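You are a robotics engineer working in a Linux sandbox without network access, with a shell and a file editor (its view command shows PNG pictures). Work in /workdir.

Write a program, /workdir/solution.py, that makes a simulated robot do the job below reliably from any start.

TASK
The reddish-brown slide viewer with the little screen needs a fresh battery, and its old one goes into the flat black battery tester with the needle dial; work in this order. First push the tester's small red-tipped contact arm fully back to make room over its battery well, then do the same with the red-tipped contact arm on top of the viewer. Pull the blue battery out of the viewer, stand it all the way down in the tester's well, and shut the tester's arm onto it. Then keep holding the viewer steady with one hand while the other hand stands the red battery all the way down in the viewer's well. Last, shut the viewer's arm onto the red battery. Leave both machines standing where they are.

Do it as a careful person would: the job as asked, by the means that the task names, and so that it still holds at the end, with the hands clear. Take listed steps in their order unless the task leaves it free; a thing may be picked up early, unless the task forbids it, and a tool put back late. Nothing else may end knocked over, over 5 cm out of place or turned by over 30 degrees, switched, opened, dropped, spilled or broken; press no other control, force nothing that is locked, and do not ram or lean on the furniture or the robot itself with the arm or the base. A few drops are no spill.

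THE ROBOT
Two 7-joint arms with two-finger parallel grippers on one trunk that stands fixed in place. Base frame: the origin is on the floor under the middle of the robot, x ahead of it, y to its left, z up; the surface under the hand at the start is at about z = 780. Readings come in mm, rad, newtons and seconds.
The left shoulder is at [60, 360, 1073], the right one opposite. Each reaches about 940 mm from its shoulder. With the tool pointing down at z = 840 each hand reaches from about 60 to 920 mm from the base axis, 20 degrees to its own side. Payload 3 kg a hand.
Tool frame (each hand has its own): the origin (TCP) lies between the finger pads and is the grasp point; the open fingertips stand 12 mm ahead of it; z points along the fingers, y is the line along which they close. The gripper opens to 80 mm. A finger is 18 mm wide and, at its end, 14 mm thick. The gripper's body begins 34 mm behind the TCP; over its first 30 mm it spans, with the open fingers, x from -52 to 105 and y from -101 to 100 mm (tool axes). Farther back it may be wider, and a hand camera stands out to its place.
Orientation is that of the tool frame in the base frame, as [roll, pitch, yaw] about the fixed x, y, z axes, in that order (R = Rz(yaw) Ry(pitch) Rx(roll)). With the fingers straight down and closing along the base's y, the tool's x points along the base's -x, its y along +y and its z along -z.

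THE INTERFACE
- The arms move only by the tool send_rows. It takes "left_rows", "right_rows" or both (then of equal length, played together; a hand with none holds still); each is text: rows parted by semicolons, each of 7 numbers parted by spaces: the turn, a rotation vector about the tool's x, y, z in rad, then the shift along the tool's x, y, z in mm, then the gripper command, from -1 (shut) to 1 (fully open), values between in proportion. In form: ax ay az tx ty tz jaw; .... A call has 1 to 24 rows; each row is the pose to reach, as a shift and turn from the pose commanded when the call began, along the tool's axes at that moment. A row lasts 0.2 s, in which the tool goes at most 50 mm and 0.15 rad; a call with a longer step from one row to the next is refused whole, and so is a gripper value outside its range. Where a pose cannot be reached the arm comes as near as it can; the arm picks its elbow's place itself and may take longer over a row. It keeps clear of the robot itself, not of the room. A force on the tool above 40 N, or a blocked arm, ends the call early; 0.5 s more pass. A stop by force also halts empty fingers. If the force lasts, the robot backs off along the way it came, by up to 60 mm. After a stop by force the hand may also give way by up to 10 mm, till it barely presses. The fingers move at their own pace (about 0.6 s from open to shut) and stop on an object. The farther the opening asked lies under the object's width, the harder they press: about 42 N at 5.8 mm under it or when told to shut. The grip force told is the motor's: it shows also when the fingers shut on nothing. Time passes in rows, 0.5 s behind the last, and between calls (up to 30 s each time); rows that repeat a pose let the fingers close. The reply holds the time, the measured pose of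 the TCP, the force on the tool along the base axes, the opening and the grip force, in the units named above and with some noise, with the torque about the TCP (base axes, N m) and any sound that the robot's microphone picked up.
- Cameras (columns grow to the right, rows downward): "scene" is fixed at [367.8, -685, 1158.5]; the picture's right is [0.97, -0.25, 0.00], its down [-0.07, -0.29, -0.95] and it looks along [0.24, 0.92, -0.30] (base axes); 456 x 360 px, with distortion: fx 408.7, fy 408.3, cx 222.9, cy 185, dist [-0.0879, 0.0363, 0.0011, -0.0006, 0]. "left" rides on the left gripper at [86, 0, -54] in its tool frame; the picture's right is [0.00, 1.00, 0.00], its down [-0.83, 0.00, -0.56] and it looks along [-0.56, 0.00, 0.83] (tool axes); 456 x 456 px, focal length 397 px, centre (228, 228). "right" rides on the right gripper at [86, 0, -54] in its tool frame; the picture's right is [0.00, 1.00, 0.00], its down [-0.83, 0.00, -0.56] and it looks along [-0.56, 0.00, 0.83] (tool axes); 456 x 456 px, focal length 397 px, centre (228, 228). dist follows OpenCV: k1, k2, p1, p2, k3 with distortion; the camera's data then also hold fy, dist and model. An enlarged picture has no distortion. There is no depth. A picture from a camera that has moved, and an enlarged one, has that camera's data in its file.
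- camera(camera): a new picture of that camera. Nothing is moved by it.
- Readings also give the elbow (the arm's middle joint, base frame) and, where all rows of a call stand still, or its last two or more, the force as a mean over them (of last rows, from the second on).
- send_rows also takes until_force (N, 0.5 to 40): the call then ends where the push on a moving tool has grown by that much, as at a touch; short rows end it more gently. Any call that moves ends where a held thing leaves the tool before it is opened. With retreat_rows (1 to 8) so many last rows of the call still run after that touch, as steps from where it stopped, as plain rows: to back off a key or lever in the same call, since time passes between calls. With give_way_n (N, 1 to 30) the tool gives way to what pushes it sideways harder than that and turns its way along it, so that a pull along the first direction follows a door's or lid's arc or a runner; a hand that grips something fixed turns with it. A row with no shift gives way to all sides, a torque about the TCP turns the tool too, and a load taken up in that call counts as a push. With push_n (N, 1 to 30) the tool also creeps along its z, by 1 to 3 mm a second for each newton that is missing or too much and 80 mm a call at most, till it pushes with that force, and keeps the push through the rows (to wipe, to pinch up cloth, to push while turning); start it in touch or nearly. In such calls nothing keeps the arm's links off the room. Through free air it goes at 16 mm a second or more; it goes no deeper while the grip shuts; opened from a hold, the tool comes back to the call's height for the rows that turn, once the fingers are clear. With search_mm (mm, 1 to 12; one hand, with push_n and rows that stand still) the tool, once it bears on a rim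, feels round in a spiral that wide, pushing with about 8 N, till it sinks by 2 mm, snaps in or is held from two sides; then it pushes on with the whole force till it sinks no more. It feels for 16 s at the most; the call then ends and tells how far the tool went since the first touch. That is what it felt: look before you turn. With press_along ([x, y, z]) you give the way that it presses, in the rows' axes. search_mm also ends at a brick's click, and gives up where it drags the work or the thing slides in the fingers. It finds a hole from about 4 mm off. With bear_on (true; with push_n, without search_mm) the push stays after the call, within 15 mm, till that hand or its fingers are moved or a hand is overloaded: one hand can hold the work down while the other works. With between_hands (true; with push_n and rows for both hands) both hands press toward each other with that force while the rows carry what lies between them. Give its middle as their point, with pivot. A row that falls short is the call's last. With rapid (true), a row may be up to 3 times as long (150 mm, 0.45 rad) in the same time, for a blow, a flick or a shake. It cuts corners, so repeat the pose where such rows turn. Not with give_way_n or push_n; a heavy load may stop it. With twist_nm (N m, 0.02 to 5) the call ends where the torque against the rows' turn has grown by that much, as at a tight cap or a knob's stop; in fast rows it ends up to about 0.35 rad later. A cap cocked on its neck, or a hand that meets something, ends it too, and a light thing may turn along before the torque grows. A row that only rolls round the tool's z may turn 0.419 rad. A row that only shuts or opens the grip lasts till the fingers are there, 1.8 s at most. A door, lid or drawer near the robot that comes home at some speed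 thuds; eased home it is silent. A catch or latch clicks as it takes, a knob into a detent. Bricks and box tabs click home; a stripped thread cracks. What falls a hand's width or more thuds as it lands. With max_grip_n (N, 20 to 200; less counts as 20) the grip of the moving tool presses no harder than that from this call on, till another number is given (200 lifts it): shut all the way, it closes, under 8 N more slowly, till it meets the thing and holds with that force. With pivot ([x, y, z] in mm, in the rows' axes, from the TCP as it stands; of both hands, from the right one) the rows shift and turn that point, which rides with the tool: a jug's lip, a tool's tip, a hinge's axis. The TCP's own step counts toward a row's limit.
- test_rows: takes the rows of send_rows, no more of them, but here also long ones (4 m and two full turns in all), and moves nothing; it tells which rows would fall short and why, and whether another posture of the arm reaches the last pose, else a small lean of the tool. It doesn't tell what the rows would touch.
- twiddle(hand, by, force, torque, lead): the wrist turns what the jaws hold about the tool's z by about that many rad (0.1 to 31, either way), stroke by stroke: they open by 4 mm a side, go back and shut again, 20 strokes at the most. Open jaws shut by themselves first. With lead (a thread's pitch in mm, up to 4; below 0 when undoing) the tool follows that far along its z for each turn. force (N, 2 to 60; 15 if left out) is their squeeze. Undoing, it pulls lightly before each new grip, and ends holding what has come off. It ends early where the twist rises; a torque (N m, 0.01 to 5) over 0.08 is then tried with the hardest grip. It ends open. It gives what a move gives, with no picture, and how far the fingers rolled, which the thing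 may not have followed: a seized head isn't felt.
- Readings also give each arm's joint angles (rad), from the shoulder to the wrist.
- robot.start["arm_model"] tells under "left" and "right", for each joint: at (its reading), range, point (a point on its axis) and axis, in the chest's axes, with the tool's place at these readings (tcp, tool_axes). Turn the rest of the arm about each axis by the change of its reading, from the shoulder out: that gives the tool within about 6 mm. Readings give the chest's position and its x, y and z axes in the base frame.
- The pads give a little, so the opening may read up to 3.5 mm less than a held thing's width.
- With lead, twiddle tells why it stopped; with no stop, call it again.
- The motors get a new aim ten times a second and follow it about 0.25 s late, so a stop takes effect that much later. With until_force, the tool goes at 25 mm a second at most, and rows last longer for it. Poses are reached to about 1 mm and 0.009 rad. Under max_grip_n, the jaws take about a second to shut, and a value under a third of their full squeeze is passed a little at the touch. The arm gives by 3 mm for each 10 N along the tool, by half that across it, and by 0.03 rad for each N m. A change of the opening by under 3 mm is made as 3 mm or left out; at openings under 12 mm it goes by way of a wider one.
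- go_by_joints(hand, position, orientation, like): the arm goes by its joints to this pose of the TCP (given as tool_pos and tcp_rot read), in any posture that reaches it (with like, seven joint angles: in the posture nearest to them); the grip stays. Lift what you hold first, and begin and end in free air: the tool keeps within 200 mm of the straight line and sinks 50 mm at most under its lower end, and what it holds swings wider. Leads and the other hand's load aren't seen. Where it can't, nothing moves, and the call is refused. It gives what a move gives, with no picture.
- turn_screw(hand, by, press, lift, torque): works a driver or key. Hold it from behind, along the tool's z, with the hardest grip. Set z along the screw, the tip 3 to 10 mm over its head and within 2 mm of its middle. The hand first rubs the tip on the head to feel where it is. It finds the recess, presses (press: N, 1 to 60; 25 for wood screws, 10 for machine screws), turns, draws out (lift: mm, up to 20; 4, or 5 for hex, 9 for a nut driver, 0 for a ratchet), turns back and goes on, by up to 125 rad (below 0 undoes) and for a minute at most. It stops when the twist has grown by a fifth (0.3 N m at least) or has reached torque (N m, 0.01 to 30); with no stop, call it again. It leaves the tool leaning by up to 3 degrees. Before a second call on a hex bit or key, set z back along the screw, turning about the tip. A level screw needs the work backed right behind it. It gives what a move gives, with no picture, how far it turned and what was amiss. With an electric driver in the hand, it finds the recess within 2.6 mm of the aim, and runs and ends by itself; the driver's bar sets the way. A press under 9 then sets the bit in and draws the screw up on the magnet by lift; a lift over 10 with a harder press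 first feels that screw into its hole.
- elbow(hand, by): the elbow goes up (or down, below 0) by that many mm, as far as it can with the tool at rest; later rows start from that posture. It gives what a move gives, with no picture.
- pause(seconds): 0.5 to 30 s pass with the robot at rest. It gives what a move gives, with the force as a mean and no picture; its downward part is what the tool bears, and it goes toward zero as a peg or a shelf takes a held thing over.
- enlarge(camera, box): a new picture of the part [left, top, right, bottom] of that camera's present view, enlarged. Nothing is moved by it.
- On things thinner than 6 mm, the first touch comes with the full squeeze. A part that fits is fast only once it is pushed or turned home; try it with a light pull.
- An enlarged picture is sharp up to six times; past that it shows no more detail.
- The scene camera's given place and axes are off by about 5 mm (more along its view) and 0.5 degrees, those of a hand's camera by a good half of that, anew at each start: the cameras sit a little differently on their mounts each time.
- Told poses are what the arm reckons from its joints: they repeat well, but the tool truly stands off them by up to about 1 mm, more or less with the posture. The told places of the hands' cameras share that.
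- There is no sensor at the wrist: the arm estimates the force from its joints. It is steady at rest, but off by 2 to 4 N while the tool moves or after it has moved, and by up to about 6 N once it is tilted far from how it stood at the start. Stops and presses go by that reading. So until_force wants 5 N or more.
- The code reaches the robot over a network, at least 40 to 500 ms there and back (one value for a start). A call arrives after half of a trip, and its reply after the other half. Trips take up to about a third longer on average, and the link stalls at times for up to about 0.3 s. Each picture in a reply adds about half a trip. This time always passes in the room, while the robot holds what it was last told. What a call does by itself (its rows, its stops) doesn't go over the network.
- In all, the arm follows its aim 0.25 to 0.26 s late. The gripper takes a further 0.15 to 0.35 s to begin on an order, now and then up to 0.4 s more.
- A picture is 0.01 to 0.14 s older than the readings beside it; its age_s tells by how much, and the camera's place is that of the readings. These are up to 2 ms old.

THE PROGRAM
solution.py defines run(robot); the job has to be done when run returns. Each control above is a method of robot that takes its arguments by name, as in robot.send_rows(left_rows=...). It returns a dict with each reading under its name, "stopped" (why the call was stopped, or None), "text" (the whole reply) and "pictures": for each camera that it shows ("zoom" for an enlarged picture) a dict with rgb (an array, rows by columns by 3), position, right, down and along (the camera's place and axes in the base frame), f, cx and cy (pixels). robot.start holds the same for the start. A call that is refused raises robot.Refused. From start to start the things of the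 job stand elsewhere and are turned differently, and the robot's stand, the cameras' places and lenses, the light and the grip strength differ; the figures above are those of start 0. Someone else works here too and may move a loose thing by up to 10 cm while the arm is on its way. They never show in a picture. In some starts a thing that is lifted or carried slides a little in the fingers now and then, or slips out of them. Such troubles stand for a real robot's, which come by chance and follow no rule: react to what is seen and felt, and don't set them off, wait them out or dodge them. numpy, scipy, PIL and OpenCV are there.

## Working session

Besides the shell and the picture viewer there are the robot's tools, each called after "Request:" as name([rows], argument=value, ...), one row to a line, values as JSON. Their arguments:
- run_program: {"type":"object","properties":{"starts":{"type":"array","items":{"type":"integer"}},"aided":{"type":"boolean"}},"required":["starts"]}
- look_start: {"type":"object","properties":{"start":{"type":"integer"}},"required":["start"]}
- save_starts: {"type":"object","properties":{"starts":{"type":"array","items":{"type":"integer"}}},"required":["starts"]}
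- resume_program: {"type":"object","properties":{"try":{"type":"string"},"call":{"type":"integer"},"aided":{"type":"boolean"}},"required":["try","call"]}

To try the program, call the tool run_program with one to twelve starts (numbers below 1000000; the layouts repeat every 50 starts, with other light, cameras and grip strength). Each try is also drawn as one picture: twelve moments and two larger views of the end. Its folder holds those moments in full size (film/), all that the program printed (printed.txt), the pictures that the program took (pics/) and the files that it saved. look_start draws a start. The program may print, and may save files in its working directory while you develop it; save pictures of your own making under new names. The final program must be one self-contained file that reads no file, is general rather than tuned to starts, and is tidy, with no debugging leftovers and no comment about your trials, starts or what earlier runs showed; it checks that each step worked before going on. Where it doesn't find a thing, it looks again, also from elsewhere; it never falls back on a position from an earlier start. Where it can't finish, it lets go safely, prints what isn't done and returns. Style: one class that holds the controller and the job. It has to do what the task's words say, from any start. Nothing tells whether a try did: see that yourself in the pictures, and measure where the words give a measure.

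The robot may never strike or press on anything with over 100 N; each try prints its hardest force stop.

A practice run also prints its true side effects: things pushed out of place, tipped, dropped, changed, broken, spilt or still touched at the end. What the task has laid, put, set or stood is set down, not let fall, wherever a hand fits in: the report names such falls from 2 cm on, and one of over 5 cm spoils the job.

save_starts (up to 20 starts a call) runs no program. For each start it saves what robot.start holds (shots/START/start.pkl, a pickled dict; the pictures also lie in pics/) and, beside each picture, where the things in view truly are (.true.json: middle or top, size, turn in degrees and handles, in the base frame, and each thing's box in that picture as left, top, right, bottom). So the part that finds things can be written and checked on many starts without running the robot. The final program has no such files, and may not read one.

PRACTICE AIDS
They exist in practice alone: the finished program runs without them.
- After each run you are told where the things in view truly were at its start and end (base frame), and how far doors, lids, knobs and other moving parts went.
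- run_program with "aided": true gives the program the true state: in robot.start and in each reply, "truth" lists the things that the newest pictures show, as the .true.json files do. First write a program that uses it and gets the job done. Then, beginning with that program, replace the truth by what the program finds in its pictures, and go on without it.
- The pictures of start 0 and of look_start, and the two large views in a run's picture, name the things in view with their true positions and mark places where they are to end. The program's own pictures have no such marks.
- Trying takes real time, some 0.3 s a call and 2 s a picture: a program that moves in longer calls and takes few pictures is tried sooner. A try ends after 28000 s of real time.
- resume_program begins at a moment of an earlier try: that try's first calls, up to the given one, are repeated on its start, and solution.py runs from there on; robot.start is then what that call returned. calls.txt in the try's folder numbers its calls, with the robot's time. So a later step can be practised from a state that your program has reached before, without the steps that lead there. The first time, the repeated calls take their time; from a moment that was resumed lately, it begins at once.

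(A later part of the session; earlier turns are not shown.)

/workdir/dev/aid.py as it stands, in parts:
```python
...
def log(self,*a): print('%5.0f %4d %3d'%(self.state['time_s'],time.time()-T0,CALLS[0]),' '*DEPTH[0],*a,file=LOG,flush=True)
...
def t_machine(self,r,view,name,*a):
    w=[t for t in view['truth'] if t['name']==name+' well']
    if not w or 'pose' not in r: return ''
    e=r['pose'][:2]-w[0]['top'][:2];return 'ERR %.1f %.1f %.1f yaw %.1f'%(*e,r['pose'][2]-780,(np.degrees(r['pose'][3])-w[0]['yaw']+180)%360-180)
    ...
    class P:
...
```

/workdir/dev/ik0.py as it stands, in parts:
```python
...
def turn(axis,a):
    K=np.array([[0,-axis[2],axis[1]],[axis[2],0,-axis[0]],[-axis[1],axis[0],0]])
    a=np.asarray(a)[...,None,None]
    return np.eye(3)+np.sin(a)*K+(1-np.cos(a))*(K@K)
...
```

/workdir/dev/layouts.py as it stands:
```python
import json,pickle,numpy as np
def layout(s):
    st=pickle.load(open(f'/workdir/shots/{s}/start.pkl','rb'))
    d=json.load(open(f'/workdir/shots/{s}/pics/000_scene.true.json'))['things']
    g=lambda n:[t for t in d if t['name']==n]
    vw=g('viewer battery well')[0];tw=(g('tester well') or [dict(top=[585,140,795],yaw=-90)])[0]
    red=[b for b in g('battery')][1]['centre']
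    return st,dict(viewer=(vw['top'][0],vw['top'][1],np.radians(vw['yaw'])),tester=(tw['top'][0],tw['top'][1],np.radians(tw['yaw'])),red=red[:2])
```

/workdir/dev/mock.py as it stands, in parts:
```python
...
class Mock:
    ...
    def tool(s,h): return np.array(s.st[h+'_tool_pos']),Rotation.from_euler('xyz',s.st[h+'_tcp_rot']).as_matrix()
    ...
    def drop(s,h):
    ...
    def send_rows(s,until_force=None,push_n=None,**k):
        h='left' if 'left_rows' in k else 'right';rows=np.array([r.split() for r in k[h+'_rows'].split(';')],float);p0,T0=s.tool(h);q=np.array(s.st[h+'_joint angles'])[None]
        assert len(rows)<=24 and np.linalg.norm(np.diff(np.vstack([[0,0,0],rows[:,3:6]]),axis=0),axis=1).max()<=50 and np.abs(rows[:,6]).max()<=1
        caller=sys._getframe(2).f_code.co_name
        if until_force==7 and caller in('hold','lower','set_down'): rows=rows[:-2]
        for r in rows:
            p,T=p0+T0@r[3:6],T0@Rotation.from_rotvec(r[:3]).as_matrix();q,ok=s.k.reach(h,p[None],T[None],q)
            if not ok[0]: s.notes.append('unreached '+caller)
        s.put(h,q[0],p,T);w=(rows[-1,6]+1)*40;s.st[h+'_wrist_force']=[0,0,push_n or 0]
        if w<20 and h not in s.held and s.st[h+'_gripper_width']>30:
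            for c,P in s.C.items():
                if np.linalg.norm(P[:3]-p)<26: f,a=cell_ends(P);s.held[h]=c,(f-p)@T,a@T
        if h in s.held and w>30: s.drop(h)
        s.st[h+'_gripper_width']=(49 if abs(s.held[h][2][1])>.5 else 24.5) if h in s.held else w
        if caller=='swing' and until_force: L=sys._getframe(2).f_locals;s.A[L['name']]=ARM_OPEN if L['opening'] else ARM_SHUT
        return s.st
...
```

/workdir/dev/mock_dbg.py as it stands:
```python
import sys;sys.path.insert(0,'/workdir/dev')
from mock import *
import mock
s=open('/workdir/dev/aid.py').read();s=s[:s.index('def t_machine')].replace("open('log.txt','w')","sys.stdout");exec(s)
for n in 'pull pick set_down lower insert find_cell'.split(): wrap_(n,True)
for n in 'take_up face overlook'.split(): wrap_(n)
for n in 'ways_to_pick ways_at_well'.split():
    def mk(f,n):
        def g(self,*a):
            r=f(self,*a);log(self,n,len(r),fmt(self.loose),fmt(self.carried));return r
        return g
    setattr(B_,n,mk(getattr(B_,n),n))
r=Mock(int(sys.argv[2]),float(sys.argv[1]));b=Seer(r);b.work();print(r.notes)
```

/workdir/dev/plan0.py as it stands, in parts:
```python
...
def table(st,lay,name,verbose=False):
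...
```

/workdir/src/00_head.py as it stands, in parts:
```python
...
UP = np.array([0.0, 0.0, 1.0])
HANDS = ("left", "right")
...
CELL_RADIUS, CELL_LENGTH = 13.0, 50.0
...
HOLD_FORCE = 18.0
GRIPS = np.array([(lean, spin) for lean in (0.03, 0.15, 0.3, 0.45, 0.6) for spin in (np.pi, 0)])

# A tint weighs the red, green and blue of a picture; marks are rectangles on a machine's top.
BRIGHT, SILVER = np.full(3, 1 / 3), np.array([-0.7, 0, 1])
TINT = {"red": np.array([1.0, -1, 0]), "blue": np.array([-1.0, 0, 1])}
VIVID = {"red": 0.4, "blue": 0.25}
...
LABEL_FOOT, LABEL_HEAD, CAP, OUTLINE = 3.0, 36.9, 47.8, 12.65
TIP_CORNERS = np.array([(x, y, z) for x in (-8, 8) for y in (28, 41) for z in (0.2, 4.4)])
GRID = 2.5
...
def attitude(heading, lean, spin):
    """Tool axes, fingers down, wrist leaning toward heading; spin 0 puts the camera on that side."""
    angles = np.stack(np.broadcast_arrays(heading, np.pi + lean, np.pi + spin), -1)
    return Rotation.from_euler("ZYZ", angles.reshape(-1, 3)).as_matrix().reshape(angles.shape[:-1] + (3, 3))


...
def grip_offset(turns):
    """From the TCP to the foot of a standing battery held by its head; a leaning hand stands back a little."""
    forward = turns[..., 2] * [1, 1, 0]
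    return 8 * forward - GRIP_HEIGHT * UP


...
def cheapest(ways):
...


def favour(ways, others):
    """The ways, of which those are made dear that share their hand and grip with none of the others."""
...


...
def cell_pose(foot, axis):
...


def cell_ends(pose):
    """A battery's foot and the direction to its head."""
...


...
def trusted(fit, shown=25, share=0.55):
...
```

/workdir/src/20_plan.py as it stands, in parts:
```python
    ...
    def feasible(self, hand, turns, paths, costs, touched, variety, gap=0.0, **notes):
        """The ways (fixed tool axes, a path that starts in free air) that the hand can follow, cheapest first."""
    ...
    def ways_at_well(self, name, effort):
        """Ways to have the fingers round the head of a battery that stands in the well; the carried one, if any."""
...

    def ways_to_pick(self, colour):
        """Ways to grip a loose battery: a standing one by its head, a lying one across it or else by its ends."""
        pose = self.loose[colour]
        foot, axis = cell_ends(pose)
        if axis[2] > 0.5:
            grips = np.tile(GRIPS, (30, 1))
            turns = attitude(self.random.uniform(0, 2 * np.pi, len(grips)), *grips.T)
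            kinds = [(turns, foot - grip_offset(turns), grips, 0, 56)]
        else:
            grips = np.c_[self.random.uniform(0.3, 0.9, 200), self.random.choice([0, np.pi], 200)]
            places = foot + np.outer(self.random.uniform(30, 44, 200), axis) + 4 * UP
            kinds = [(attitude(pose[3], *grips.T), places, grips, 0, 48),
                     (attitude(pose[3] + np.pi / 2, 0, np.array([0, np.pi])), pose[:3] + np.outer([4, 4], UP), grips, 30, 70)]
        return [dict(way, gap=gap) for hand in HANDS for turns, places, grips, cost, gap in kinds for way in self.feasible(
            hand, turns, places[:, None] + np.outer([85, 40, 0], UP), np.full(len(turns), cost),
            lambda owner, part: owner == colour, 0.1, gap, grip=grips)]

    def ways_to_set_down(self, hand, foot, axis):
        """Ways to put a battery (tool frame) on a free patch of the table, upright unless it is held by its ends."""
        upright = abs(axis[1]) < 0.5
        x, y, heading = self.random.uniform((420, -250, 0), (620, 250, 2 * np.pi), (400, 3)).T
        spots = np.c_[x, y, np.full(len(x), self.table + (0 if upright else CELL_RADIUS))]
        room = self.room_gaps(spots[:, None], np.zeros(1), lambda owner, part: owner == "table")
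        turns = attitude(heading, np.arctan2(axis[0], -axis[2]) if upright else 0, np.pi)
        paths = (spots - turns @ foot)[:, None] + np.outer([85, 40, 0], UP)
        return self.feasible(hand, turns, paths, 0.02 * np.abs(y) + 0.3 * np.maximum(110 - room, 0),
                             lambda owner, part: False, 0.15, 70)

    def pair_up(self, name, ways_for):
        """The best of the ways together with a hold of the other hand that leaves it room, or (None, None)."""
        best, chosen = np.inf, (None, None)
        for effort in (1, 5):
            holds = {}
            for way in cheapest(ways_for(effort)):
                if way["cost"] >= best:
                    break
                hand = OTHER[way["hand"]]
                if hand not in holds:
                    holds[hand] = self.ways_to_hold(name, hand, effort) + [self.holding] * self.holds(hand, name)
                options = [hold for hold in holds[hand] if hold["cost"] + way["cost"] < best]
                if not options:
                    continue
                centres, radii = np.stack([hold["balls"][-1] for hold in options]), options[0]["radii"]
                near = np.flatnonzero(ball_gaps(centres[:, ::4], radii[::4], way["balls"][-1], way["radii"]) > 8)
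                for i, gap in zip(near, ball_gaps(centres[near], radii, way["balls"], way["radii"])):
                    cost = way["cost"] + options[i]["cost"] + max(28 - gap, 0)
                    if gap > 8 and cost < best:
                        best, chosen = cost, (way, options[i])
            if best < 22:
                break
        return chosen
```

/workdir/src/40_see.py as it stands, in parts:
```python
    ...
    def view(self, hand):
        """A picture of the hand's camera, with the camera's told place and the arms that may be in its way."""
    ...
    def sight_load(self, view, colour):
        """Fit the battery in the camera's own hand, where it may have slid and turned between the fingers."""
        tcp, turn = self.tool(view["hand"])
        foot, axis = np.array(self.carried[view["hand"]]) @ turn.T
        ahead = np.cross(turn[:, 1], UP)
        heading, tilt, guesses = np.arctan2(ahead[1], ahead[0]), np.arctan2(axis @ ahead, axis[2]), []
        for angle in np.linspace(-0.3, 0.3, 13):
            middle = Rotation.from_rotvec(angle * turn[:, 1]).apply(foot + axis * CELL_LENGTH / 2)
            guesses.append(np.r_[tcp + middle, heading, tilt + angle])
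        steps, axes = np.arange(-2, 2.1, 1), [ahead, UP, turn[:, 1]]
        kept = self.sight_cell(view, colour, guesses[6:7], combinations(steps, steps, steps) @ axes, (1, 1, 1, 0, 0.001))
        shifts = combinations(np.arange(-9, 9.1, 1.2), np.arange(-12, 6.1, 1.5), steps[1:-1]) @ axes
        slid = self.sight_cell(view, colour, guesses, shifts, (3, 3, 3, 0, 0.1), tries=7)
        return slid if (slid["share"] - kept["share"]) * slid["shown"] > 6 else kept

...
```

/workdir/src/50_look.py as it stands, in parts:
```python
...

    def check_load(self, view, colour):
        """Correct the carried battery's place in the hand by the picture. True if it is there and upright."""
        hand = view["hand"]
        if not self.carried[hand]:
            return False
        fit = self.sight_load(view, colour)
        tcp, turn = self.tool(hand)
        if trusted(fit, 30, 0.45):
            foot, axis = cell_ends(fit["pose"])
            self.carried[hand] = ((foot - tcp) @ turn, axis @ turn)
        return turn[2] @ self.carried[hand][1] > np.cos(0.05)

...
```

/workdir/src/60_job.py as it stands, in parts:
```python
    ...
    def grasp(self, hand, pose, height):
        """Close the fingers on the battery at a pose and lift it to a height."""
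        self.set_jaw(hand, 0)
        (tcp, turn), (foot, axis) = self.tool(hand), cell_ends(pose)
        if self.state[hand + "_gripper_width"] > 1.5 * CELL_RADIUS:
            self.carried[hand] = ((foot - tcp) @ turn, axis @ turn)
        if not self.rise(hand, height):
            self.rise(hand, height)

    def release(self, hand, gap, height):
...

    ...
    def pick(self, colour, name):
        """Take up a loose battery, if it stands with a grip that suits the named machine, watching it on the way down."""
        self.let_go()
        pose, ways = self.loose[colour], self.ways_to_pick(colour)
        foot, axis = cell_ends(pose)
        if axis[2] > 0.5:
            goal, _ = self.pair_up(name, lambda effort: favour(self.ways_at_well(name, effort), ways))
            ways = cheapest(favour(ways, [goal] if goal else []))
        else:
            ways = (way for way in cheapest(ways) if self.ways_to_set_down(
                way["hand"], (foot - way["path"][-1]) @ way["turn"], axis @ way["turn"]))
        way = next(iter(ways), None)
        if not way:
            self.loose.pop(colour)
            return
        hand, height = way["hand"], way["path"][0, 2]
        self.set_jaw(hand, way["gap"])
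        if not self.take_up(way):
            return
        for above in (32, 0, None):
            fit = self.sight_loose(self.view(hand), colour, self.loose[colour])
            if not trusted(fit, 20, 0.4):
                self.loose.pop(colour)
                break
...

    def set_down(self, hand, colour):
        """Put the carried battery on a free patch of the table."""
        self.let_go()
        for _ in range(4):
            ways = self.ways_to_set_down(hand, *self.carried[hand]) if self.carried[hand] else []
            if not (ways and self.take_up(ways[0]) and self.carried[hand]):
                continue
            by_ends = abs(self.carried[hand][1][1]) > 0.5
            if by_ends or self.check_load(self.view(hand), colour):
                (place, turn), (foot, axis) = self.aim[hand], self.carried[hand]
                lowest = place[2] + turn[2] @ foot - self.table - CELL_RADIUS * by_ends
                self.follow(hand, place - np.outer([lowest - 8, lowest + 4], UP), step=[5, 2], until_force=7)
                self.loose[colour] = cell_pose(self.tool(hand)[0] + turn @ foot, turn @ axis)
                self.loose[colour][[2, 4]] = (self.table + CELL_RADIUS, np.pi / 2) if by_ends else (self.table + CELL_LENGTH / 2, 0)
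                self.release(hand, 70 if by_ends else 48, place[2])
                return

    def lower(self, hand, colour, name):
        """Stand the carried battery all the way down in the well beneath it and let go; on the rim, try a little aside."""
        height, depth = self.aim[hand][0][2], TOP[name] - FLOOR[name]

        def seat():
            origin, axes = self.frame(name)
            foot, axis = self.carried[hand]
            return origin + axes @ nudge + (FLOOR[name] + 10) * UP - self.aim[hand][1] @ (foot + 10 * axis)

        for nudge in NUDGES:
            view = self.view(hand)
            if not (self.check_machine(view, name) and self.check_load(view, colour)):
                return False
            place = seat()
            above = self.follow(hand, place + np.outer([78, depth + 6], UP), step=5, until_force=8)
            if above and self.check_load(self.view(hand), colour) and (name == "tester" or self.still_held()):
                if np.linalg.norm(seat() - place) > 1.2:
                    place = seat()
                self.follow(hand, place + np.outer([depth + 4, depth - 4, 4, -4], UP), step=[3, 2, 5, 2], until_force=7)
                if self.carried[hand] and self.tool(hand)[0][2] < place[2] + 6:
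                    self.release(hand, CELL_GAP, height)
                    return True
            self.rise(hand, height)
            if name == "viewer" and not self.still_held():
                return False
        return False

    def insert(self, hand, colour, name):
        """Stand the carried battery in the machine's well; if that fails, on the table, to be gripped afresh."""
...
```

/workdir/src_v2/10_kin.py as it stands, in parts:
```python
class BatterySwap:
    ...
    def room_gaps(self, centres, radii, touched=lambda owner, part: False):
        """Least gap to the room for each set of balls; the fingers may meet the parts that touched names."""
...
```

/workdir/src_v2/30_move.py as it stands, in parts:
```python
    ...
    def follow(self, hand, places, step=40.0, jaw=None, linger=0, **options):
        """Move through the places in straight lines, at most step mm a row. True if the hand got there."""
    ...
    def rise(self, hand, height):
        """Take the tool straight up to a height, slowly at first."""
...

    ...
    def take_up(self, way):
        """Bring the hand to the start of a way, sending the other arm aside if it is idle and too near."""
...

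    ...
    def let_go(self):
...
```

```bash
cd /workdir; cat runs/013_start0/log.txt | cut -c1-190
```

```text
    0    0   0  > find_machines viewer tester
    0    2   1   = seek_machine #1 viewer -> fit(61 0.48 [558.6 180.1 783.7 1.580]) 
    0    5   1   = seek_machine #1 tester -> fit(144 0.99 [632.1 90.8 780.5 -1.563]) ERR -2.9 0.8 0.5 yaw 0.5
    0   11   2   = seek_machine #2 viewer -> fit(55 0.42 [659.1 -5.871 781.2 1.186]) 
   10   18   3   = overlook right 590 -190 -> True 
   10   20   4   = seek_machine #3 viewer -> fit(70 0.95 [634.6 -77.4 778.9 -1.946]) 
   10   20   4  > find_cell red
   10   25   5   = seek_cell #4 red -> fit(63 0.24 [597.2 155.7 845.1 0.000 0.000]) ERR -39.8 233.7 -4.9 tilt 0.0 TRUE 0
   10   30   6   = seek_cell #5 red -> fit(41 0.72 [542.2 -212.4 805.0 0.000 0.000]) ERR -2.8 0.6 -0.0 tilt 0.0 TRUE 0
   10   30   6  > calibrate left
   18   35   7   = face tester 0 (left) -> left 
   21   40   9   = sight_machine #6 tester fit(158 0.89 [631.4 89.1 780.3 -1.567]) 
   26   46  11   = sight_machine #7 tester fit(156 0.90 [633.1 91.9 780.4 -1.566]) ERR -1.9 1.9 0.4 yaw 0.3
   30   51  13   = sight_machine #8 tester fit(136 0.94 [635.3 89.9 780.4 -1.571]) ERR 0.3 -0.1 0.4 yaw -0.0
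   30   51  13   = fit_mount left tester (fit(158 0.89 [631.4 89.1 780.3 -1.567]), fit(156 0.90 [633.1 91.9 780.4 -1.566]), fit(136 0.94 [635.3 89.9 780.4 -1.571])) -> None [0.285 1.383 1.57
   30   51  13  > calibrate right
   38   61  15   = face tester 0 (right) -> right 
   39   64  17   = sight_machine #9 tester fit(140 0.93 [631.1 90.0 782.5 -1.571]) ERR -3.9 -0.0 2.5 yaw -0.0
   44   70  19   = sight_machine #10 tester fit(145 0.88 [634.2 93.1 782.8 -1.570]) ERR -0.8 3.1 2.8 yaw 0.0
   48   76  21   = sight_machine #11 tester fit(160 0.93 [636.9 89.0 782.3 -1.566]) ERR 1.9 -1.0 2.3 yaw 0.3
   48   77  21   = fit_mount right tester (fit(140 0.93 [631.1 90.0 782.5 -1.571]), fit(145 0.88 [634.2 93.1 782.8 -1.570]), fit(160 0.93 [636.9 89.0 782.3 -1.566])) -> None [0.398 -2.748 0.
   51   80  22  = face viewer 0 -> right 
   51   81  23  = sight_machine #12 viewer fit(86 0.89 [637.3 -77.7 779.8 -1.944]) 
   51   81  23  > swing tester True
   51   81  23   = pair_up tester _ -> (way(right c5 lean0.54), way(left c7 lean0.76)) 
   51   81  23   > hold way(left c7 lean0.76)
   61   97  28    STOP hold stopped in row 7 (left hand): the force on the tool changed by as much as was asked; the commanded pose now li short [-0.244 -0.331 -5.100] F [-2.1, 0.7, 0.1]
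   63  101  29   < hold way(left c7 lean0.76) -> True 
   71  124  32   = sight_machine #14 tester fit(123 0.93 [635.0 90.7 780.1 -1.577]) 
   79  143  36   = sight_machine #15 tester fit(151 0.91 [638.0 89.9 779.7 -1.543]) ERR -0.0 0.9 -0.3 yaw 0.6
   79  144  36   = sight_arm #15 tester -> fit(28 0.74 [658.4 90.4 844.7 1.728] tell 4.8) deg 99.0 TRUE 100.0
   79  144  36  > swing viewer True
   79  144  36   = pair_up viewer _ -> (way(right c3 lean0.87), way(left c3 lean0.50)) 
   83  150  37   SHORT rise [2.500 1.800 8.2] F [-0.6, 0.5, -0.1]
   83  150  37   > hold way(left c3 lean0.50)
   95  169  43    STOP hold stopped in row 7 (left hand): the force on the tool changed by as much as was asked; the commanded pose now li short [-0.336 -0.393 -5.396] F [-0.4, 0.4, 0.6]
   97  174  44   < hold way(left c3 lean0.50) -> True 
  100  184  46   = sight_machine #17 viewer fit(69 0.87 [637.7 -76.9 779.9 -1.948]) 
  107  208  50   = sight_machine #18 viewer fit(85 0.94 [638.7 -76.3 779.8 -1.943]) 
  107  208  50   = sight_arm #18 viewer -> fit(32 0.97 [657.7 -83.7 874.8 1.726] tell 4.7) deg 98.9 TRUE 100.0
  107  208  50  > pull viewer tester
  107  209  50   = pair_up viewer _ -> (way(right c8 lean0.60 g[0.600 0.000]), way(left c10 lean0.58)) 
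  110  215  51   SHORT rise [1.400 0.700 10.0] F [0.3, 0.5, -0.1]
  110  215  51   > hold way(left c10 lean0.58)
  122  232  56    STOP hold stopped in row 7 (left hand): the force on the tool changed by as much as was asked; the commanded pose now li short [-0.473 -0.431 -5.213] F [-1.6, 0.1, 0.3]
  124  236  57   < hold way(left c10 lean0.58) -> True 
  132  261  61   = sight_machine #20 viewer fit(85 0.88 [639.9 -77.5 779.5 -1.941]) 
  140  283  65   = grasp right [639.9 -77.5 849.5 0.000 0.000] 955.31 -> None w 24.4
  140  283  65  > insert right blue tester
  142  289  66   SHORT rise [0.500 0.200 10.5] F [-0.8, -0.3, -1.3]
  148  303  68   > lower right blue tester
  148  304  69    = sight_machine #21 tester fit(126 0.88 [638.4 88.2 779.3 -1.533]) ERR 1.4 0.2 -0.7 yaw 0.1
  148  304  69    = sight_load #21 blue -> fit(55 0.73 [637.7 88.7 903.6 -0.186 -0.001]) ERR 0.7 -0.3 -0.4 tilt -0.1 TRUE 0
  152  312  71    = sight_load #22 blue -> fit(56 0.61 [638.2 88.4 850.5 -0.186 -0.001]) ERR 0.2 0.4 -0.5 tilt -0.0 TRUE 0
  157  323  72    STOP lower stopped in row 13 (right hand): the force on the tool changed by as much as was asked; the commanded pose now  short [-0.514 0.621 -3.137] F [1.0, -2.7, -0.1]
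  161  329  74    = release right 38.00 925.37 -> None 
  161  329  74   < lower right blue tester -> True 
  161  330  75   = sight_machine #23 tester fit(125 0.80 [638.7 88.1 779.4 -1.532]) ERR 1.7 0.1 -0.6 yaw 0.2
  161  330  75   = sight_in_well #23 blue tester -> fit(42 0.52 [638.9 87.9 819.6 0.000 0.000]) ERR -0.1 -0.1 -0.4 tilt 0.0 TRUE 0
  161  330  75  < insert right blue tester -> True 
  161  330  75  > swing tester False
  161  331  75   = pair_up tester _ -> (way(right c4 lean0.37), way(left c7 lean0.71)) 
  161  331  75   > hold way(left c7 lean0.71)
  173  351  80    STOP hold stopped in row 7 (left hand): the force on the tool changed by as much as was asked; the commanded pose now li short [-0.012 -0.466 -5.629] F [-2.3, 0.9, 0.4]
  175  354  81   < hold way(left c7 lean0.71) -> True 
  182  372  84   = sight_machine #25 tester fit(88 0.95 [637.0 88.9 780.1 -1.546]) 
  189  388  86   SHORT swing [-1.158 0.501 -5.499] F [-1.0, -3.4, 9.7]
  190  392  87   SHORT swing [1.740 0.109 5.690] F [-0.5, -1.3, -1.5]
  190  394  88   = sight_machine #26 tester fit(104 0.90 [636.9 88.5 780.2 -1.547]) ERR -0.1 0.5 0.2 yaw 0.4
  190  394  88   = sight_arm #26 tester -> fit(33 0.77 [657.3 88.9 845.2 -0.072] tell 1.2) deg -4.1 TRUE 1.4
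  193  398  89   SHORT rise [0.200 0.100 7.6] F [-0.7, 1.2, -1.0]
  200  406  91   = face tester 0.50 -> left 
  200  407  92   = sight_machine #27 tester fit(137 0.92 [635.2 88.1 780.1 -1.547]) ERR -1.8 0.1 0.1 yaw 0.4
  200  407  92   = sight_arm #27 tester -> fit(34 0.81 [655.6 88.6 845.1 0.001] tell 2.9) deg 0.1 TRUE 1.7
  200  407  92  > pick red viewer
  200  408  92   = pair_up viewer _ -> (way(right c3 lean0.45 g[0.450 3.142]), way(left c9 lean0.89)) 
  205  416  95   = sight_loose #28 red [542.2 -212.4 805.0 0.000 0.000] -> fit(62 0.64 [544.1 -213.1 805.0 0.000 0.000]) ERR -0.9 -0.1 0.0 tilt 0.0 TRUE 0
  209  421  97   = sight_loose #29 red [544.1 -213.1 805.0 0.000 0.000] -> fit(68 0.69 [543.9 -213.0 805.0 0.000 0.000]) ERR -1.1 -0.0 0.0 tilt 0.0 TRUE 0
  212  425  99   = sight_loose #30 red [543.9 -213.0 805.0 0.000 0.000] -> fit(66 0.70 [543.9 -213.0 804.8 0.000 0.000]) ERR -1.1 0.0 -0.2 tilt 0.0 TRUE 0
  217  434 101   = grasp right [543.9 -213.0 804.8 0.000 0.000] 910.49 -> None w 24.8
  217  434 101  > insert right red viewer
  217  434 101   = pair_up viewer _ -> (way(right c4 lean0.45 g[0.450 3.142]), way(left c8 lean0.98)) 
  217  434 101   > hold way(left c8 lean0.98)
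  224  449 105    STOP hold stopped in row 7 (left hand): the force on the tool changed by as much as was asked; the commanded pose now li short [-0.309 0.083 -5.569] F [-1.7, 2.5, 0.1]
  225  454 106   < hold way(left c8 lean0.98) -> True 
  231  471 108   > lower right red viewer
  231  472 109    = sight_machine #32 viewer fit(95 0.64 [639.3 -77.5 779.7 -1.946]) 
  231  473 109    = sight_load #32 red -> fit(58 0.70 [640.0 -77.4 933.9 3.050 -0.001]) ERR 1.0 0.6 -1.1 tilt -0.1 TRUE 1
  235  485 111    = sight_load #33 red -> fit(59 0.48 [640.0 -77.5 886.2 3.048 -0.003]) ERR 2.0 0.5 0.2 tilt -0.2 TRUE 0
  240  496 112    STOP lower stopped in row 14 (right hand): the force on the tool changed by as much as was asked; the commanded pose now  short [0.128 0.441 -4.418] F [-0.1, -1.1, 1.1]
  243  504 114    = release right 38.00 955.36 -> None 
  243  504 114   < lower right red viewer -> True 
  243  505 115   = sight_machine #34 viewer fit(94 0.76 [639.5 -77.8 779.8 -1.945]) 
  243  505 115   = sight_in_well #34 red viewer -> fit(38 0.65 [638.8 -78.3 849.9 0.000 0.000]) ERR 1.8 -0.3 -0.1 tilt 0.0 TRUE 0
  243  505 115  < insert right red viewer -> True 
  243  505 115  > swing viewer False
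  243  505 115   = pair_up viewer _ -> (way(right c0 lean0.23), way(left c0 lean0.98)) 
  252  523 119   = sight_machine #35 viewer fit(60 0.95 [638.7 -77.9 779.8 -1.945]) 
  259  536 121   SHORT swing [-0.951 0.737 -5.698] F [0.2, -1.7, 9.1]
  261  542 122   SHORT swing [0.085 -1.259 6.621] F [1.0, 0.2, -2.1]
  261  543 123   = sight_machine #36 viewer fit(54 0.96 [638.6 -78.0 779.7 -1.945]) 
  261  543 123   = sight_arm #36 viewer -> fit(33 0.50 [657.6 -85.5 874.7 0.014] tell 1.6) deg 0.8 TRUE 1.4
  264  546 124   SHORT rise [1.200 -1.100 9.8] F [-1.9, 2.5, -0.6]
  268  552 126   = face viewer 0.50 -> left 
  268  552 127   = sight_machine #37 viewer fit(66 0.92 [637.9 -77.6 780.1 -1.946]) 
  268  552 127   = sight_arm #37 viewer -> fit(34 0.89 [656.8 -85.0 875.1 0.013] tell 2.8) deg 0.8 TRUE 1.6
  268  552 127  > stand_clear red
```

View /workdir/runs/013_start10/film.png

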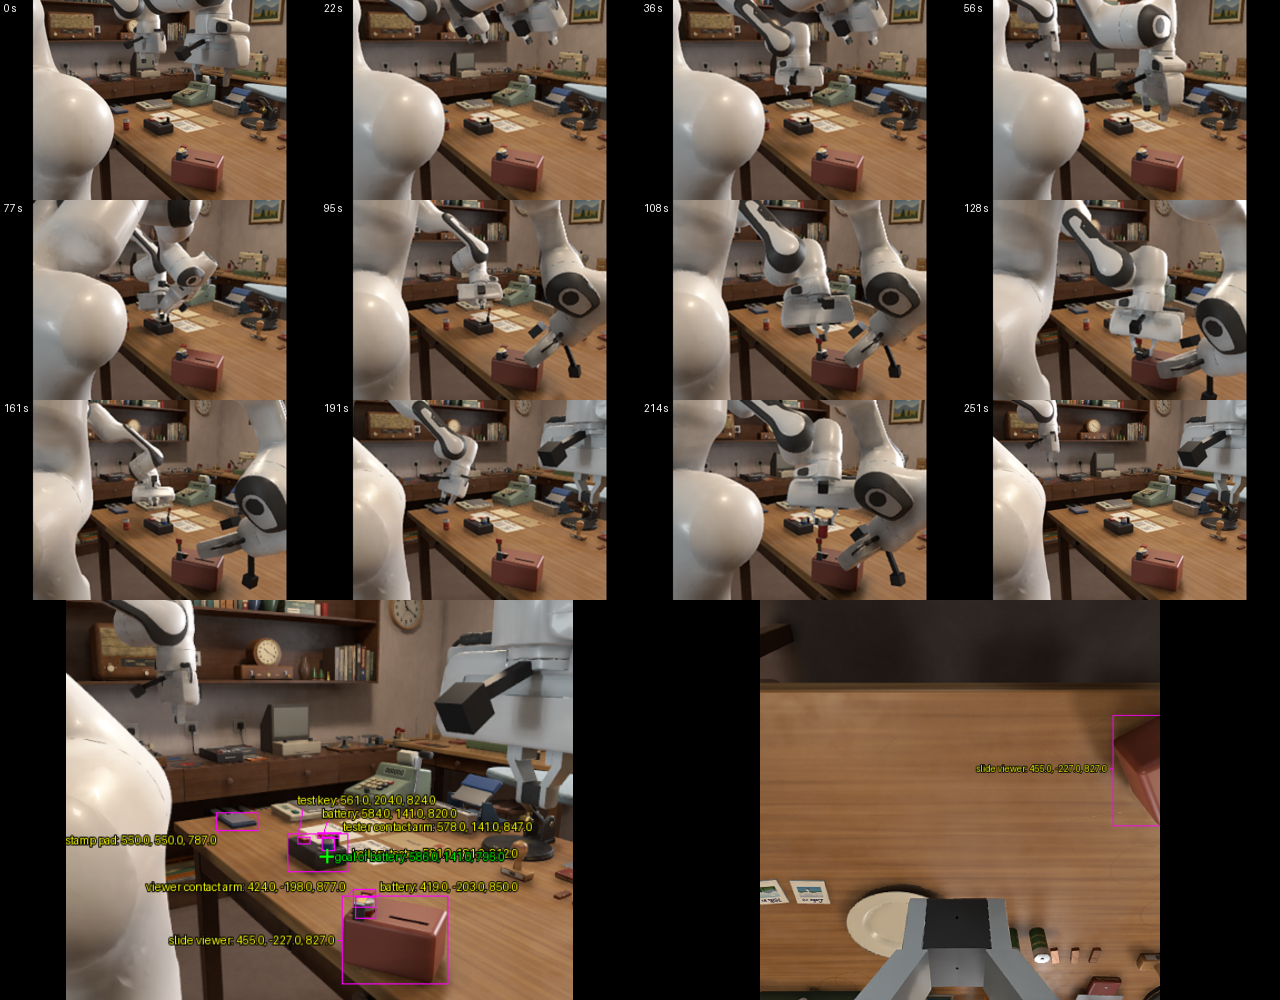

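```bash
cd /workdir; cat > dev/summ.py <<'E'
import sys,glob,re,numpy as np,collections
S=collections.defaultdict(list)
for run in sorted(glob.glob(f'/workdir/runs/{sys.argv[1]}*')):
    L=open(run+'/log.txt').read().split('\n');c=collections.Counter();odd=[]
    for i,l in enumerate(L):
        w=l.split()
        if len(w)<5: continue
        if w[3]=='>': c[w[4]]+=1
        if w[4] in('overlook','face'): c[w[4]]+=1
        m=re.search(r'fit\((\d+) ([\d.]+)',l)
        if m and w[4] in('sight_machine','sight_arm','sight_load','sight_loose','sight_in_well'):
            sh,q=int(m[1]),float(m[2]);k=w[4]+' '+(w[6] if w[4] in('sight_machine','sight_arm','sight_load') else '')
            e=re.search(r'ERR (\S+) (\S+) (\S+)',l);a=re.search(r'tell ([\d.]+)\) deg (\S+) TRUE (\S+)',l)
            if a and float(a[1])>2.5: S[k+(' open' if float(a[3])>50 else ' shut')].append((sh,q,float(a[2])-float(a[3]),0,run))
            elif w[4]!='sight_arm' and sh>=12 and (c['swing'] or w[4]!='sight_machine'): S[k].append((sh,q,np.hypot(float(e[1]),float(e[2])) if e else np.nan,float(e[3]) if e else np.nan,run))
            t=re.search(r'tilt (\S+)',l)
            if w[4]=='sight_load' and t and abs(float(t[1]))>2 or q<{'sight_machine':.55,'sight_in_well':.3}.get(w[4],.45) and sh>=12: odd.append(l)
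        elif 'STOP' in l and 'as much as' not in l or 'LOST' in l or w[-1]=='False' and w[3]!='>' or 'SHORT' in l and w[4] not in('rise','swing') or '(None, None)' in l: odd.append(l)
        elif 'STOP' in l and w[4] not in('hold','swing') and not(w[4]=='lower' and -6.5<float(re.search(r'short \[\S+ \S+ (\S+)\]',l)[1])<0): odd.append(l)
    norm=dict(find_machines=1,find_cell=1,calibrate=2,swing=4,pull=1,pick=1,insert=2,lower=2,stand_clear=1)
    print(run.split('/')[-1],L[-2].split()[:3],{k:v for k,v in c.items() if norm.get(k)!=v},open(run+'/printed.txt').read()[:200].strip())
    for l in odd[:int(sys.argv[2]) if len(sys.argv)>2 else 8]: print('    ',re.sub(r' +',' ',l).replace('the force on the tool changed by as much as was asked; the commanded pose now','asked')[:170])
for k in sorted(S):
    a=np.array([r[:4] for r in S[k]]);q=lambda c:'%.2f/%.2f/%.2f'%tuple(np.nanpercentile(a[:,c],[0,50,100]))
    print(f'{k:24s}{len(a):3d} shown {q(0)} share {q(1)} | {q(2)} | {q(3)}',S[k][a[:,1].argmin()][4].split('_')[-1])
E
python3 dev/summ.py 013 2>/dev/null
```

```text
013_start0 ['268', '552', '127'] {'overlook': 1, 'face': 5, 'hold': 5} 
013_start1 ['217', '441', '124'] {'face': 5, 'hold': 5} 
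013_start10 ['244', '492', '121'] {'overlook': 2, 'face': 4, 'hold': 5} 
      222 439 109 SHORT lower [-0.113 0.267 -2.699] F [-0.9, -3.7, 6.0]
013_start2 ['249', '498', '123'] {'face': 5, 'hold': 5} 
      109 206 52 SHORT hold [-0.039 1.289 -4.470] F [-4.3, 0.3, 7.3]
sight_arm tester open     4 shown 28.00/32.50/33.00 share 0.47/0.77/0.83 | -1.00/-0.85/-0.50 | 0.00/0.00/0.00 start2
sight_arm tester shut     4 shown 34.00/36.00/36.00 share 0.66/0.83/0.86 | -1.80/-1.70/-0.50 | 0.00/0.00/0.00 start10
sight_arm viewer open     4 shown 29.00/31.50/32.00 share 0.60/0.85/0.97 | -1.20/-0.80/-0.10 | 0.00/0.00/0.00 start1
sight_arm viewer shut     4 shown 34.00/36.00/36.00 share 0.89/0.89/0.92 | -1.40/-1.10/-0.40 | 0.00/0.00/0.00 start0
sight_in_well             8 shown 27.00/33.50/42.00 share 0.52/0.65/0.82 | 0.00/0.99/1.93 | -0.60/-0.25/0.30 start0
sight_load blue           8 shown 30.00/55.50/61.00 share 0.49/0.66/0.90 | 0.45/1.52/3.13 | -2.70/-0.45/0.00 start10
sight_load red            8 shown 36.00/58.00/59.00 share 0.45/0.69/0.84 | 0.81/1.26/2.06 | -1.80/-0.55/1.10 start10
sight_loose              12 shown 59.00/68.00/68.00 share 0.59/0.69/0.76 | 0.85/1.10/1.73 | -0.70/-0.05/0.30 start10
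sight_machine tester     29 shown 76.00/118.00/164.00 share 0.75/0.89/0.96 | 0.51/1.25/2.50 | -1.10/-0.20/0.40 start2
sight_machine viewer     32 shown 30.00/68.00/97.00 share 0.61/0.89/0.96 | nan/nan/nan | nan/nan/nan start1
```

```bash
cd /workdir; python3 - <<'E'
p='src/20_plan.py';s=open(p).read()
old=s[s.index("    def ways_to_pick("):s.index("    def pair_up(")]
new='''    def ways_to_pick(self, colour):
        """Ways to grip a loose battery: a standing one by its head, a lying one across it or else by its ends."""
        pose = self.loose[colour]
        foot, axis = cell_ends(pose)
        if axis[2] > 0.5:
            grips = np.tile(GRIPS, (40, 1))
            turns = attitude(self.random.uniform(0, 2 * np.pi, len(grips)), *grips.T)
            places, costs, gaps = foot - grip_offset(turns), np.zeros(len(grips)), self.random.choice([56, 40], len(grips))
        else:
            skew, lean, along = self.random.uniform((-0.6, -0.9, 25), (0.6, 0.9, 38), (900, 3)).T
            by_ends = self.random.random(len(lean)) < 0.3
            grips = np.c_[lean, self.random.choice([0, np.pi], len(lean))]
            turns = attitude(pose[3] + np.where(by_ends, np.pi / 2 + skew / 2, skew), *grips.T)
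            places = foot + np.outer(np.where(by_ends, CELL_LENGTH / 2, along), axis) + 4 * UP
            costs = 30 * skew ** 2 + np.where(by_ends, 60, 25 * np.abs(lean - 0.75))
            gaps = np.where(by_ends, 72, np.where(np.abs(skew) < 0.2, 40, 56))
        return [dict(way, gap=gap) for hand in HANDS for gap in set(gaps) for mine in [gaps == gap] for way in self.feasible(
            hand, turns[mine], places[mine, None] + np.outer([85, 40, 0], UP), costs[mine] + 6 * (gap == 40),
            lambda owner, part: owner in (colour, "table"), 0.1, gap, grip=grips[mine])]

    def ways_to_set_down(self, hand):
        """Ways to put the carried battery on a free patch of the table, upright if the grip allows it."""
        foot, axis = self.carried[hand]
        x, y, heading, lying = self.random.uniform((450, -250, 0, 0), (620, 250, 2 * np.pi, 1), (700, 4)).T
        lying, lean = (lying < 0.3) | (abs(axis[1]) > 0.5), np.arctan2(axis[0], -axis[2])
        turns = attitude(heading, (lean - np.copysign(np.pi / 2, lean) * lying) * (abs(axis[1]) < 0.5), np.pi)
        spots = np.c_[x, y, self.table + CELL_RADIUS * lying]
        room = self.room_gaps(spots[:, None], np.zeros(1), lambda owner, part: owner == "table")
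        costs = 0.02 * np.abs(y) + 0.3 * np.maximum(120 - room, 0) + lying * (50 + 8 * (turns @ axis)[:, 0])
        return self.feasible(hand, turns, (spots - turns @ foot)[:, None] + np.outer([85, 40, 0], UP), costs,
                             lambda owner, part: owner == "table", 0.15, 72, lying=lying)

'''
s=s.replace(old,new);open(p,'w').write(s)

p='src/60_job.py';s=open(p).read()
old=s[s.index("        foot, axis = cell_ends(pose)\n        if axis[2] > 0.5:\n            goal"):s.index("        hand, height = way[\"hand\"], way[\"path\"][0, 2]")]
new='''        if pose[4] < 1:
            goal, _ = self.pair_up(name, lambda effort: favour(self.ways_at_well(name, effort), ways))
            ways = favour(ways, [goal] if goal else [])
        if not ways:
            self.loose.pop(colour)
            return
        way = cheapest(ways)[0]
'''
s=s.replace(old,new)
old=s[s.index("    def set_down("):s.index("    def lower(")]
new='''    def set_down(self, hand, colour):
        """Put the carried battery on a free patch of the table."""
        self.let_go()
        for _ in range(5):
            way = next(iter(self.ways_to_set_down(hand)), None) if self.carried[hand] else None
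            if way and self.take_up(way) and (self.carried[hand] if way["lying"] else self.check_load(self.view(hand), colour, 0.12)):
                (place, turn), (foot, axis) = self.aim[hand], self.carried[hand]
                lowest = place[2] + turn[2] @ foot - self.table - CELL_RADIUS * way["lying"]
                self.follow(hand, place - np.outer([lowest - 8, lowest + 5], UP), step=[5, 2], until_force=7)
                pose = cell_pose(self.tool(hand)[0] + turn @ foot, turn @ axis)
                pose[[2, 4]] = (self.table + CELL_RADIUS, np.pi / 2) if way["lying"] else (self.table + CELL_LENGTH / 2, 0)
                self.loose[colour] = pose
                return self.release(hand, self.state[hand + "_gripper_width"] + 22, place[2])

'''
s=s.replace(old,new)
old=s[s.index("        (tcp, turn), (foot, axis) = self.tool(hand), cell_ends(pose)"):s.index("        if not self.rise(hand, height):\n            self.rise(hand, height)")]
new='''        (tcp, turn), width = self.tool(hand), self.state[hand + "_gripper_width"]
        if width > 1.5 * CELL_RADIUS:
            squared = np.array([1, 0, 1] if width < 3 * CELL_RADIUS else [0, 1, 0]) * (cell_ends(pose)[1] @ turn)
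            axis = squared / np.linalg.norm(squared)
            self.carried[hand] = ((pose[:3] - tcp) @ turn * [1, 0, 1] - axis * CELL_LENGTH / 2, axis)
'''
s=s.replace(old,new)
open(p,'w').write(s)

p='src/50_look.py';s=open(p).read()
s=s.replace("def check_load(self, view, colour):","def check_load(self, view, colour, tilt=0.05):").replace("> np.cos(0.05)","> np.cos(tilt)").replace("trusted(fit, 30, 0.45)","trusted(fit, 22, 0.4)")
open(p,'w').write(s)
p='src/40_see.py';s=open(p).read()
s=s.replace("np.linspace(-0.3, 0.3, 13)","np.linspace(-0.5, 0.5, 21)").replace("guesses[6:7]","guesses[10:11]").replace("tries=7","tries=8")
open(p,'w').write(s)
p='src/00_head.py';s=open(p).read()
s=s.replace("for z in (0.2, 4.4)","for z in (-0.4, 3.8)")
open(p,'w').write(s)
p='dev/aid.py';s=open(p).read()
s=s.replace("if t['name']==name+' well']","if t['name'].startswith(name) and t['name'].endswith(' well')]")
open(p,'w').write(s)
p='dev/mock.py';s=open(p).read()
s=s.replace("f,a=cell_ends(P);s.held[h]=c,(f-p)@T,a@T","a=cell_ends(P)[1]@T;a=a*([0,1,0] if abs(a[1])>.75 else [1,0,1]);a/=np.linalg.norm(a);s.held[h]=c,(P[:3]-p)@T*[1,0,1]-25*a,a")
s=s.replace("if h in s.held and w>30: s.drop(h)","if h in s.held and w>s.st[h+'_gripper_width']+3: s.drop(h)")
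open(p,'w').write(s)
E
./mk.sh;  time (python3 dev/mock.py 0.15 0 2 4 6 8 10 12 14 16 18 20 22 > /tmp/r0 2>&1 & python3 dev/mock.py 0.15 1 3 5 7 9 11 13 15 17 19 21 23 > /tmp/r1 2>&1; wait); cat /tmp/r0 /tmp/r1 | grep -v Stopped | cut -c1-220
```

```text
0 OK 90 5s []
2 OK 91 4s []
4 FAIL 134 6s ['slide', 'lying', 'lying', 'slide', 'lying', 'lying', 'lying', 'slide', 'lying', 'lying', 'lying', 'lying']
6 FAIL 154 8s ['lying', 'lying', 'lying', 'lying', 'lying', 'lying', 'lying', 'slide', 'lying']
8 FAIL 146 7s ['slide', 'lying', 'lying', 'slide', 'lying', 'lying', 'slide', 'slide', 'slide', 'lying', 'slide', 'lying', 'lying', 'slide', 'lying', 'slide', 'lying', 'slide', 'lying']
10 FAIL 173 9s ['slide', 'lying', 'slide', 'lying', 'lying', 'lying', 'lying', 'lying', 'lying', 'lying', 'lying', 'lying']
12 OK 96 5s []
14 OK 91 5s []
16 OK 89 6s ['slide']
18 FAIL 159 10s ['lying', 'lying', 'lying', 'lying', 'lying', 'lying', 'lying', 'lying', 'lying']
20 FAIL 133 7s ['lying', 'lying', 'lying', 'lying', 'lying', 'lying', 'lying', 'lying', 'lying']
22 FAIL 186 16s ['slide', 'slide', 'lying', 'slide', 'lying', 'lying', 'lying', 'lying', 'lying', 'lying', 'slide', 'lying', 'lying']
1 FAIL 133 7s ['slide', 'lying', 'slide', 'lying', 'slide', 'lying', 'slide', 'lying', 'lying', 'lying', 'lying', 'lying', 'lying']
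3 OK 94 5s []
5 OK 94 5s []
7 FAIL 182 11s ['slide', 'slide', 'lying', 'lying', 'lying', 'slide', 'lying', 'lying', 'lying', 'lying', 'lying', 'lying']
9 FAIL 137 8s ['slide', 'lying', 'slide', 'lying', 'slide', 'slide', 'lying', 'lying', 'lying', 'lying']
11 FAIL 148 8s ['lying', 'slide', 'lying', 'lying', 'lying', 'lying', 'lying', 'lying', 'slide', 'lying']
13 OK 98 5s []
15 FAIL 131 8s ['lying', 'lying', 'lying', 'slide', 'lying', 'lying', 'lying', 'lying', 'slide', 'lying', 'lying']
17 FAIL 53 5s ['lying']
19 OK 98 5s []
21 OK 95 7s ['slide']
23 OK 91 6s []
real	1m27.168s
user	2m45.020s
sys	0m0.543s
```

```bash
cd /workdir; sed -i "s/for n in 'ways_to_pick ways_at_well'/for n in 'ways_to_pick ways_to_set_down'/" dev/mock_dbg.py; python3 dev/mock_dbg.py .15 20 | tail -16 | cut -c1-250;  python3 dev/mock_dbg.py .15 17 | tail -6 | cut -c1-220; python3 -c "
import sys;sys.path.insert(0,'dev')
from layouts import layout
print(layout(17)[1])"
```

```text
  240    6   0  > insert right blue tester
  240    6   0   > set_down right blue
  240    6   0    ways_to_set_down 95 {red:[417.0 13.0 805.0 0.000 0.000]} {left:None, right:([24.5 0.000 24.8], [-0.779 -0.000 -0.627])}
  242    6   0    = take_up way(right c48 lean0.68) -> True 
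  248    6   0  < insert right blue tester -> False 
  248    6   0  > pick blue tester
  248    6   0   ways_to_pick 980 {red:[417.0 13.0 805.0 0.000 0.000], blue:[527.3 -35.3 793.0 3.056 1.571]} {left:None, right:None}
  254    6   0   = take_up way(left c7 lean0.61 g[0.614 3.142]) -> True 
  262    6   0  > insert left blue tester
  262    6   0   > set_down left blue
  262    6   0    ways_to_set_down 63 {red:[417.0 13.0 805.0 0.000 0.000]} {left:([27.0 0.000 23.9], [-0.818 -0.000 -0.576]), right:None}
  264    6   0    = take_up way(left c46 lean0.61) -> True 
  264    6   0  < insert left blue tester -> False 
  264    6   0  > find_cell blue
Stopped: the blue battery would not go into the tester. Not done: move the blue battery into the tester; shut the tester's contact arm; stand the red battery in the viewer; shut the viewer's contact arm.
['lying', 'lying', 'lying', 'lying', 'lying', 'lying', 'lying', 'lying', 'lying']
  104    4   0   ways_to_pick 0 {red:[546.0 -32.0 805.0 0.000 0.000], blue:[722.8 35.1 793.0 -0.846 1.571]} {left:None, right:None}
  104    4   0  > find_cell blue
  104    4   0  > pick blue tester
  104    5   0   ways_to_pick 0 {red:[546.0 -32.0 805.0 0.000 0.000], blue:[722.8 35.1 793.0 -0.846 1.571]} {left:None, right:None}
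Stopped: the blue battery would not go into the tester. Not done: move the blue battery into the tester; shut the tester's contact arm; stand the red battery in the viewer; shut the viewer's contact arm.
['lying']
{'viewer': (660.0, -55.0, np.float64(2.9845130209103035)), 'tester': (635.0, 190.0, np.float64(-1.5707963267948966)), 'red': [546.0, -32.0]}
```

```bash
cd /workdir; python3 - <<'E'
p='src/20_plan.py';s=open(p).read()
old=s[s.index("    def ways_to_pick("):s.index("    def ways_to_set_down(")]
new='''    def ways_to_pick(self, colour, effort):
        """Ways to grip a loose battery: by its head if it stands, else so that it can be stood up or at least moved."""
        pose = self.loose[colour]
        foot, axis = cell_ends(pose)
        if axis[2] > 0.5:
            grips = np.tile(GRIPS, (40 * effort, 1))
            turns = attitude(self.random.uniform(0, 2 * np.pi, len(grips)), *grips.T)
            places, costs, gaps = foot - grip_offset(turns), np.zeros(len(grips)), self.random.choice([40, 56], len(grips))
        else:
            skew, lean, spin, along, costs = np.vstack([self.random.uniform(low, high, (count * effort, 5))
                                                        for low, high, count in LYING_GRIPS]).T
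            grips = np.c_[lean, np.pi * np.round(spin)]
            turns, places = attitude(pose[3] + skew, *grips.T), foot + np.outer(along, axis) + 4 * UP
            costs = costs + 30 * np.sin(2 * skew) ** 2 + 15 * np.abs(skew)
            gaps = np.array([40, 56, 72])[np.digitize(np.abs(skew) + self.random.uniform(0, 0.3, len(skew)), (0.2, 0.75))]
        return [dict(way, gap=gap) for hand in HANDS for gap in set(gaps) for mine in [gaps == gap] for way in self.feasible(
            hand, turns[mine], places[mine, None] + np.outer([85, 40, 0], UP), costs[mine] + 6 * (gap == 40),
            lambda owner, part: owner in (colour, "table"), 0.1 * effort, gap, grip=grips[mine])]

'''
s=s.replace(old,new);open(p,'w').write(s)
p='src/00_head.py';s=open(p).read()
s=s.replace('''for spin in (np.pi, 0)])
''','''for spin in (np.pi, 0)])
# Ranges of (skew, lean, half turns of spin, place along the battery, cost), and how many to draw from each.
LYING_GRIPS = [((-0.5, 0.86, 1, 43, 0), (0.5, 0.92, 1, 43, 0), 100), ((-0.5, 0.4, 0, 40, 12), (0.5, 0.5, 0, 40, 12), 100),
               ((-1.6, -0.9, 0, 25, 50), (1.6, 0.9, 1, 25, 50), 600)]
''');open(p,'w').write(s)
p='src/60_job.py';s=open(p).read()
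s=s.replace("self.ways_to_pick(colour)","self.ways_to_pick(colour, 1) or self.ways_to_pick(colour, 4)");open(p,'w').write(s)
E
./mk.sh;  time (python3 dev/mock.py 0.1 0 2 4 6 8 10 12 14 16 18 20 22 24 26 28 30 > /tmp/r0 2>&1 & python3 dev/mock.py 0.1 1 3 5 7 9 11 13 15 17 19 21 23 25 27 29 31 > /tmp/r1 2>&1; wait); cat /tmp/r0 /tmp/r1 | grep -v Stopped | grep -v '\[\]'| cut -c1-220
```

```text
4 OK 93 6s ['slide', 'slide']
6 OK 127 7s ['lying', 'lying']
8 OK 185 14s ['slide', 'lying', 'lying', 'slide', 'lying', 'lying', 'slide', 'slide', 'slide', 'lying', 'slide']
10 OK 131 25s ['slide', 'lying', 'slide', 'lying']
16 OK 89 6s ['slide']
18 OK 149 9s ['lying', 'lying']
20 OK 129 8s ['lying', 'lying']
22 OK 106 14s ['slide']
24 OK 98 11s ['slide', 'slide']
26 OK 101 5s ['slide', 'unreached pick', 'unreached pick']
30 OK 98 5s ['slide', 'slide']
1 OK 227 16s ['slide', 'lying', 'lying', 'slide', 'lying', 'slide', 'lying', 'lying']
7 FAIL 68 3s ['slide', 'lying']
9 OK 131 8s ['lying', 'lying', 'slide', 'slide']
11 OK 174 25s ['lying', 'slide', 'lying', 'lying', 'slide', 'lying']
15 OK 144 8s ['lying', 'lying', 'lying', 'lying']
17 FAIL 53 12s ['lying']
25 OK 118 7s ['slide', 'lying', 'lying']
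27 OK 148 11s ['slide', 'slide', 'slide', 'slide', 'lying', 'slide', 'lying']
29 FAIL 61 3s ['lying']
31 OK 134 31s ['slide', 'lying', 'lying']
real	2m38.298s
user	4m52.402s
sys	0m1.559s
```

```bash
cd /workdir; for s in 7 29; do python3 dev/mock_dbg.py .1 $s | tail -5 | cut -c1-250;  python3 -c "
import sys;sys.path.insert(0,'dev')
from layouts import layout
print(layout($s)[1])"; done;  python3 dev/mock_dbg.py .1 26 | grep -B1 -A4 '> pick' | cut -c1-200
```

```text
  130    3   0    = overlook right 700 -300 -> True 
  132    3   0     = take_up way(left c0 lean0.60) -> True 
  132    3   0    = overlook left 700 30 -> True 
Stopped: the blue battery is nowhere to be seen. Not done: move the blue battery into the tester; shut the tester's contact arm; stand the red battery in the viewer; shut the viewer's contact arm.
['slide', 'lying']
{'viewer': (691.0, -147.0, np.float64(-2.2689280275926285)), 'tester': (685.0, 240.0, np.float64(-1.5707963267948966)), 'red': [722.0, 143.0]}
  116    2   0   = overlook right 700 -300 -> True 
  118    2   0    = take_up way(left c0 lean0.60) -> True 
  118    2   0   = overlook left 700 30 -> True 
Stopped: the blue battery is nowhere to be seen. Not done: move the blue battery into the tester; shut the tester's contact arm; stand the red battery in the viewer; shut the viewer's contact arm.
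['lying']
{'viewer': (478.0, -291.0, np.float64(2.827433388230814)), 'tester': (585.0, 140.0, np.float64(-1.5707963267948966)), 'red': [583.0, 29.0]}
  138    3   0  = face tester 0.50 -> left 
  138    3   0  > pick red viewer
  138    3   0   ways_to_pick 339 {red:[429.0 -100.0 805.0 0.000 0.000]} {left:None, right:None}
  142    3   0   = take_up way(right c9 lean0.45 g[0.450 0.000]) -> True 
  150    3   0  > insert right red viewer
  152    4   0   = take_up way(left c10 lean0.95) -> True 
```

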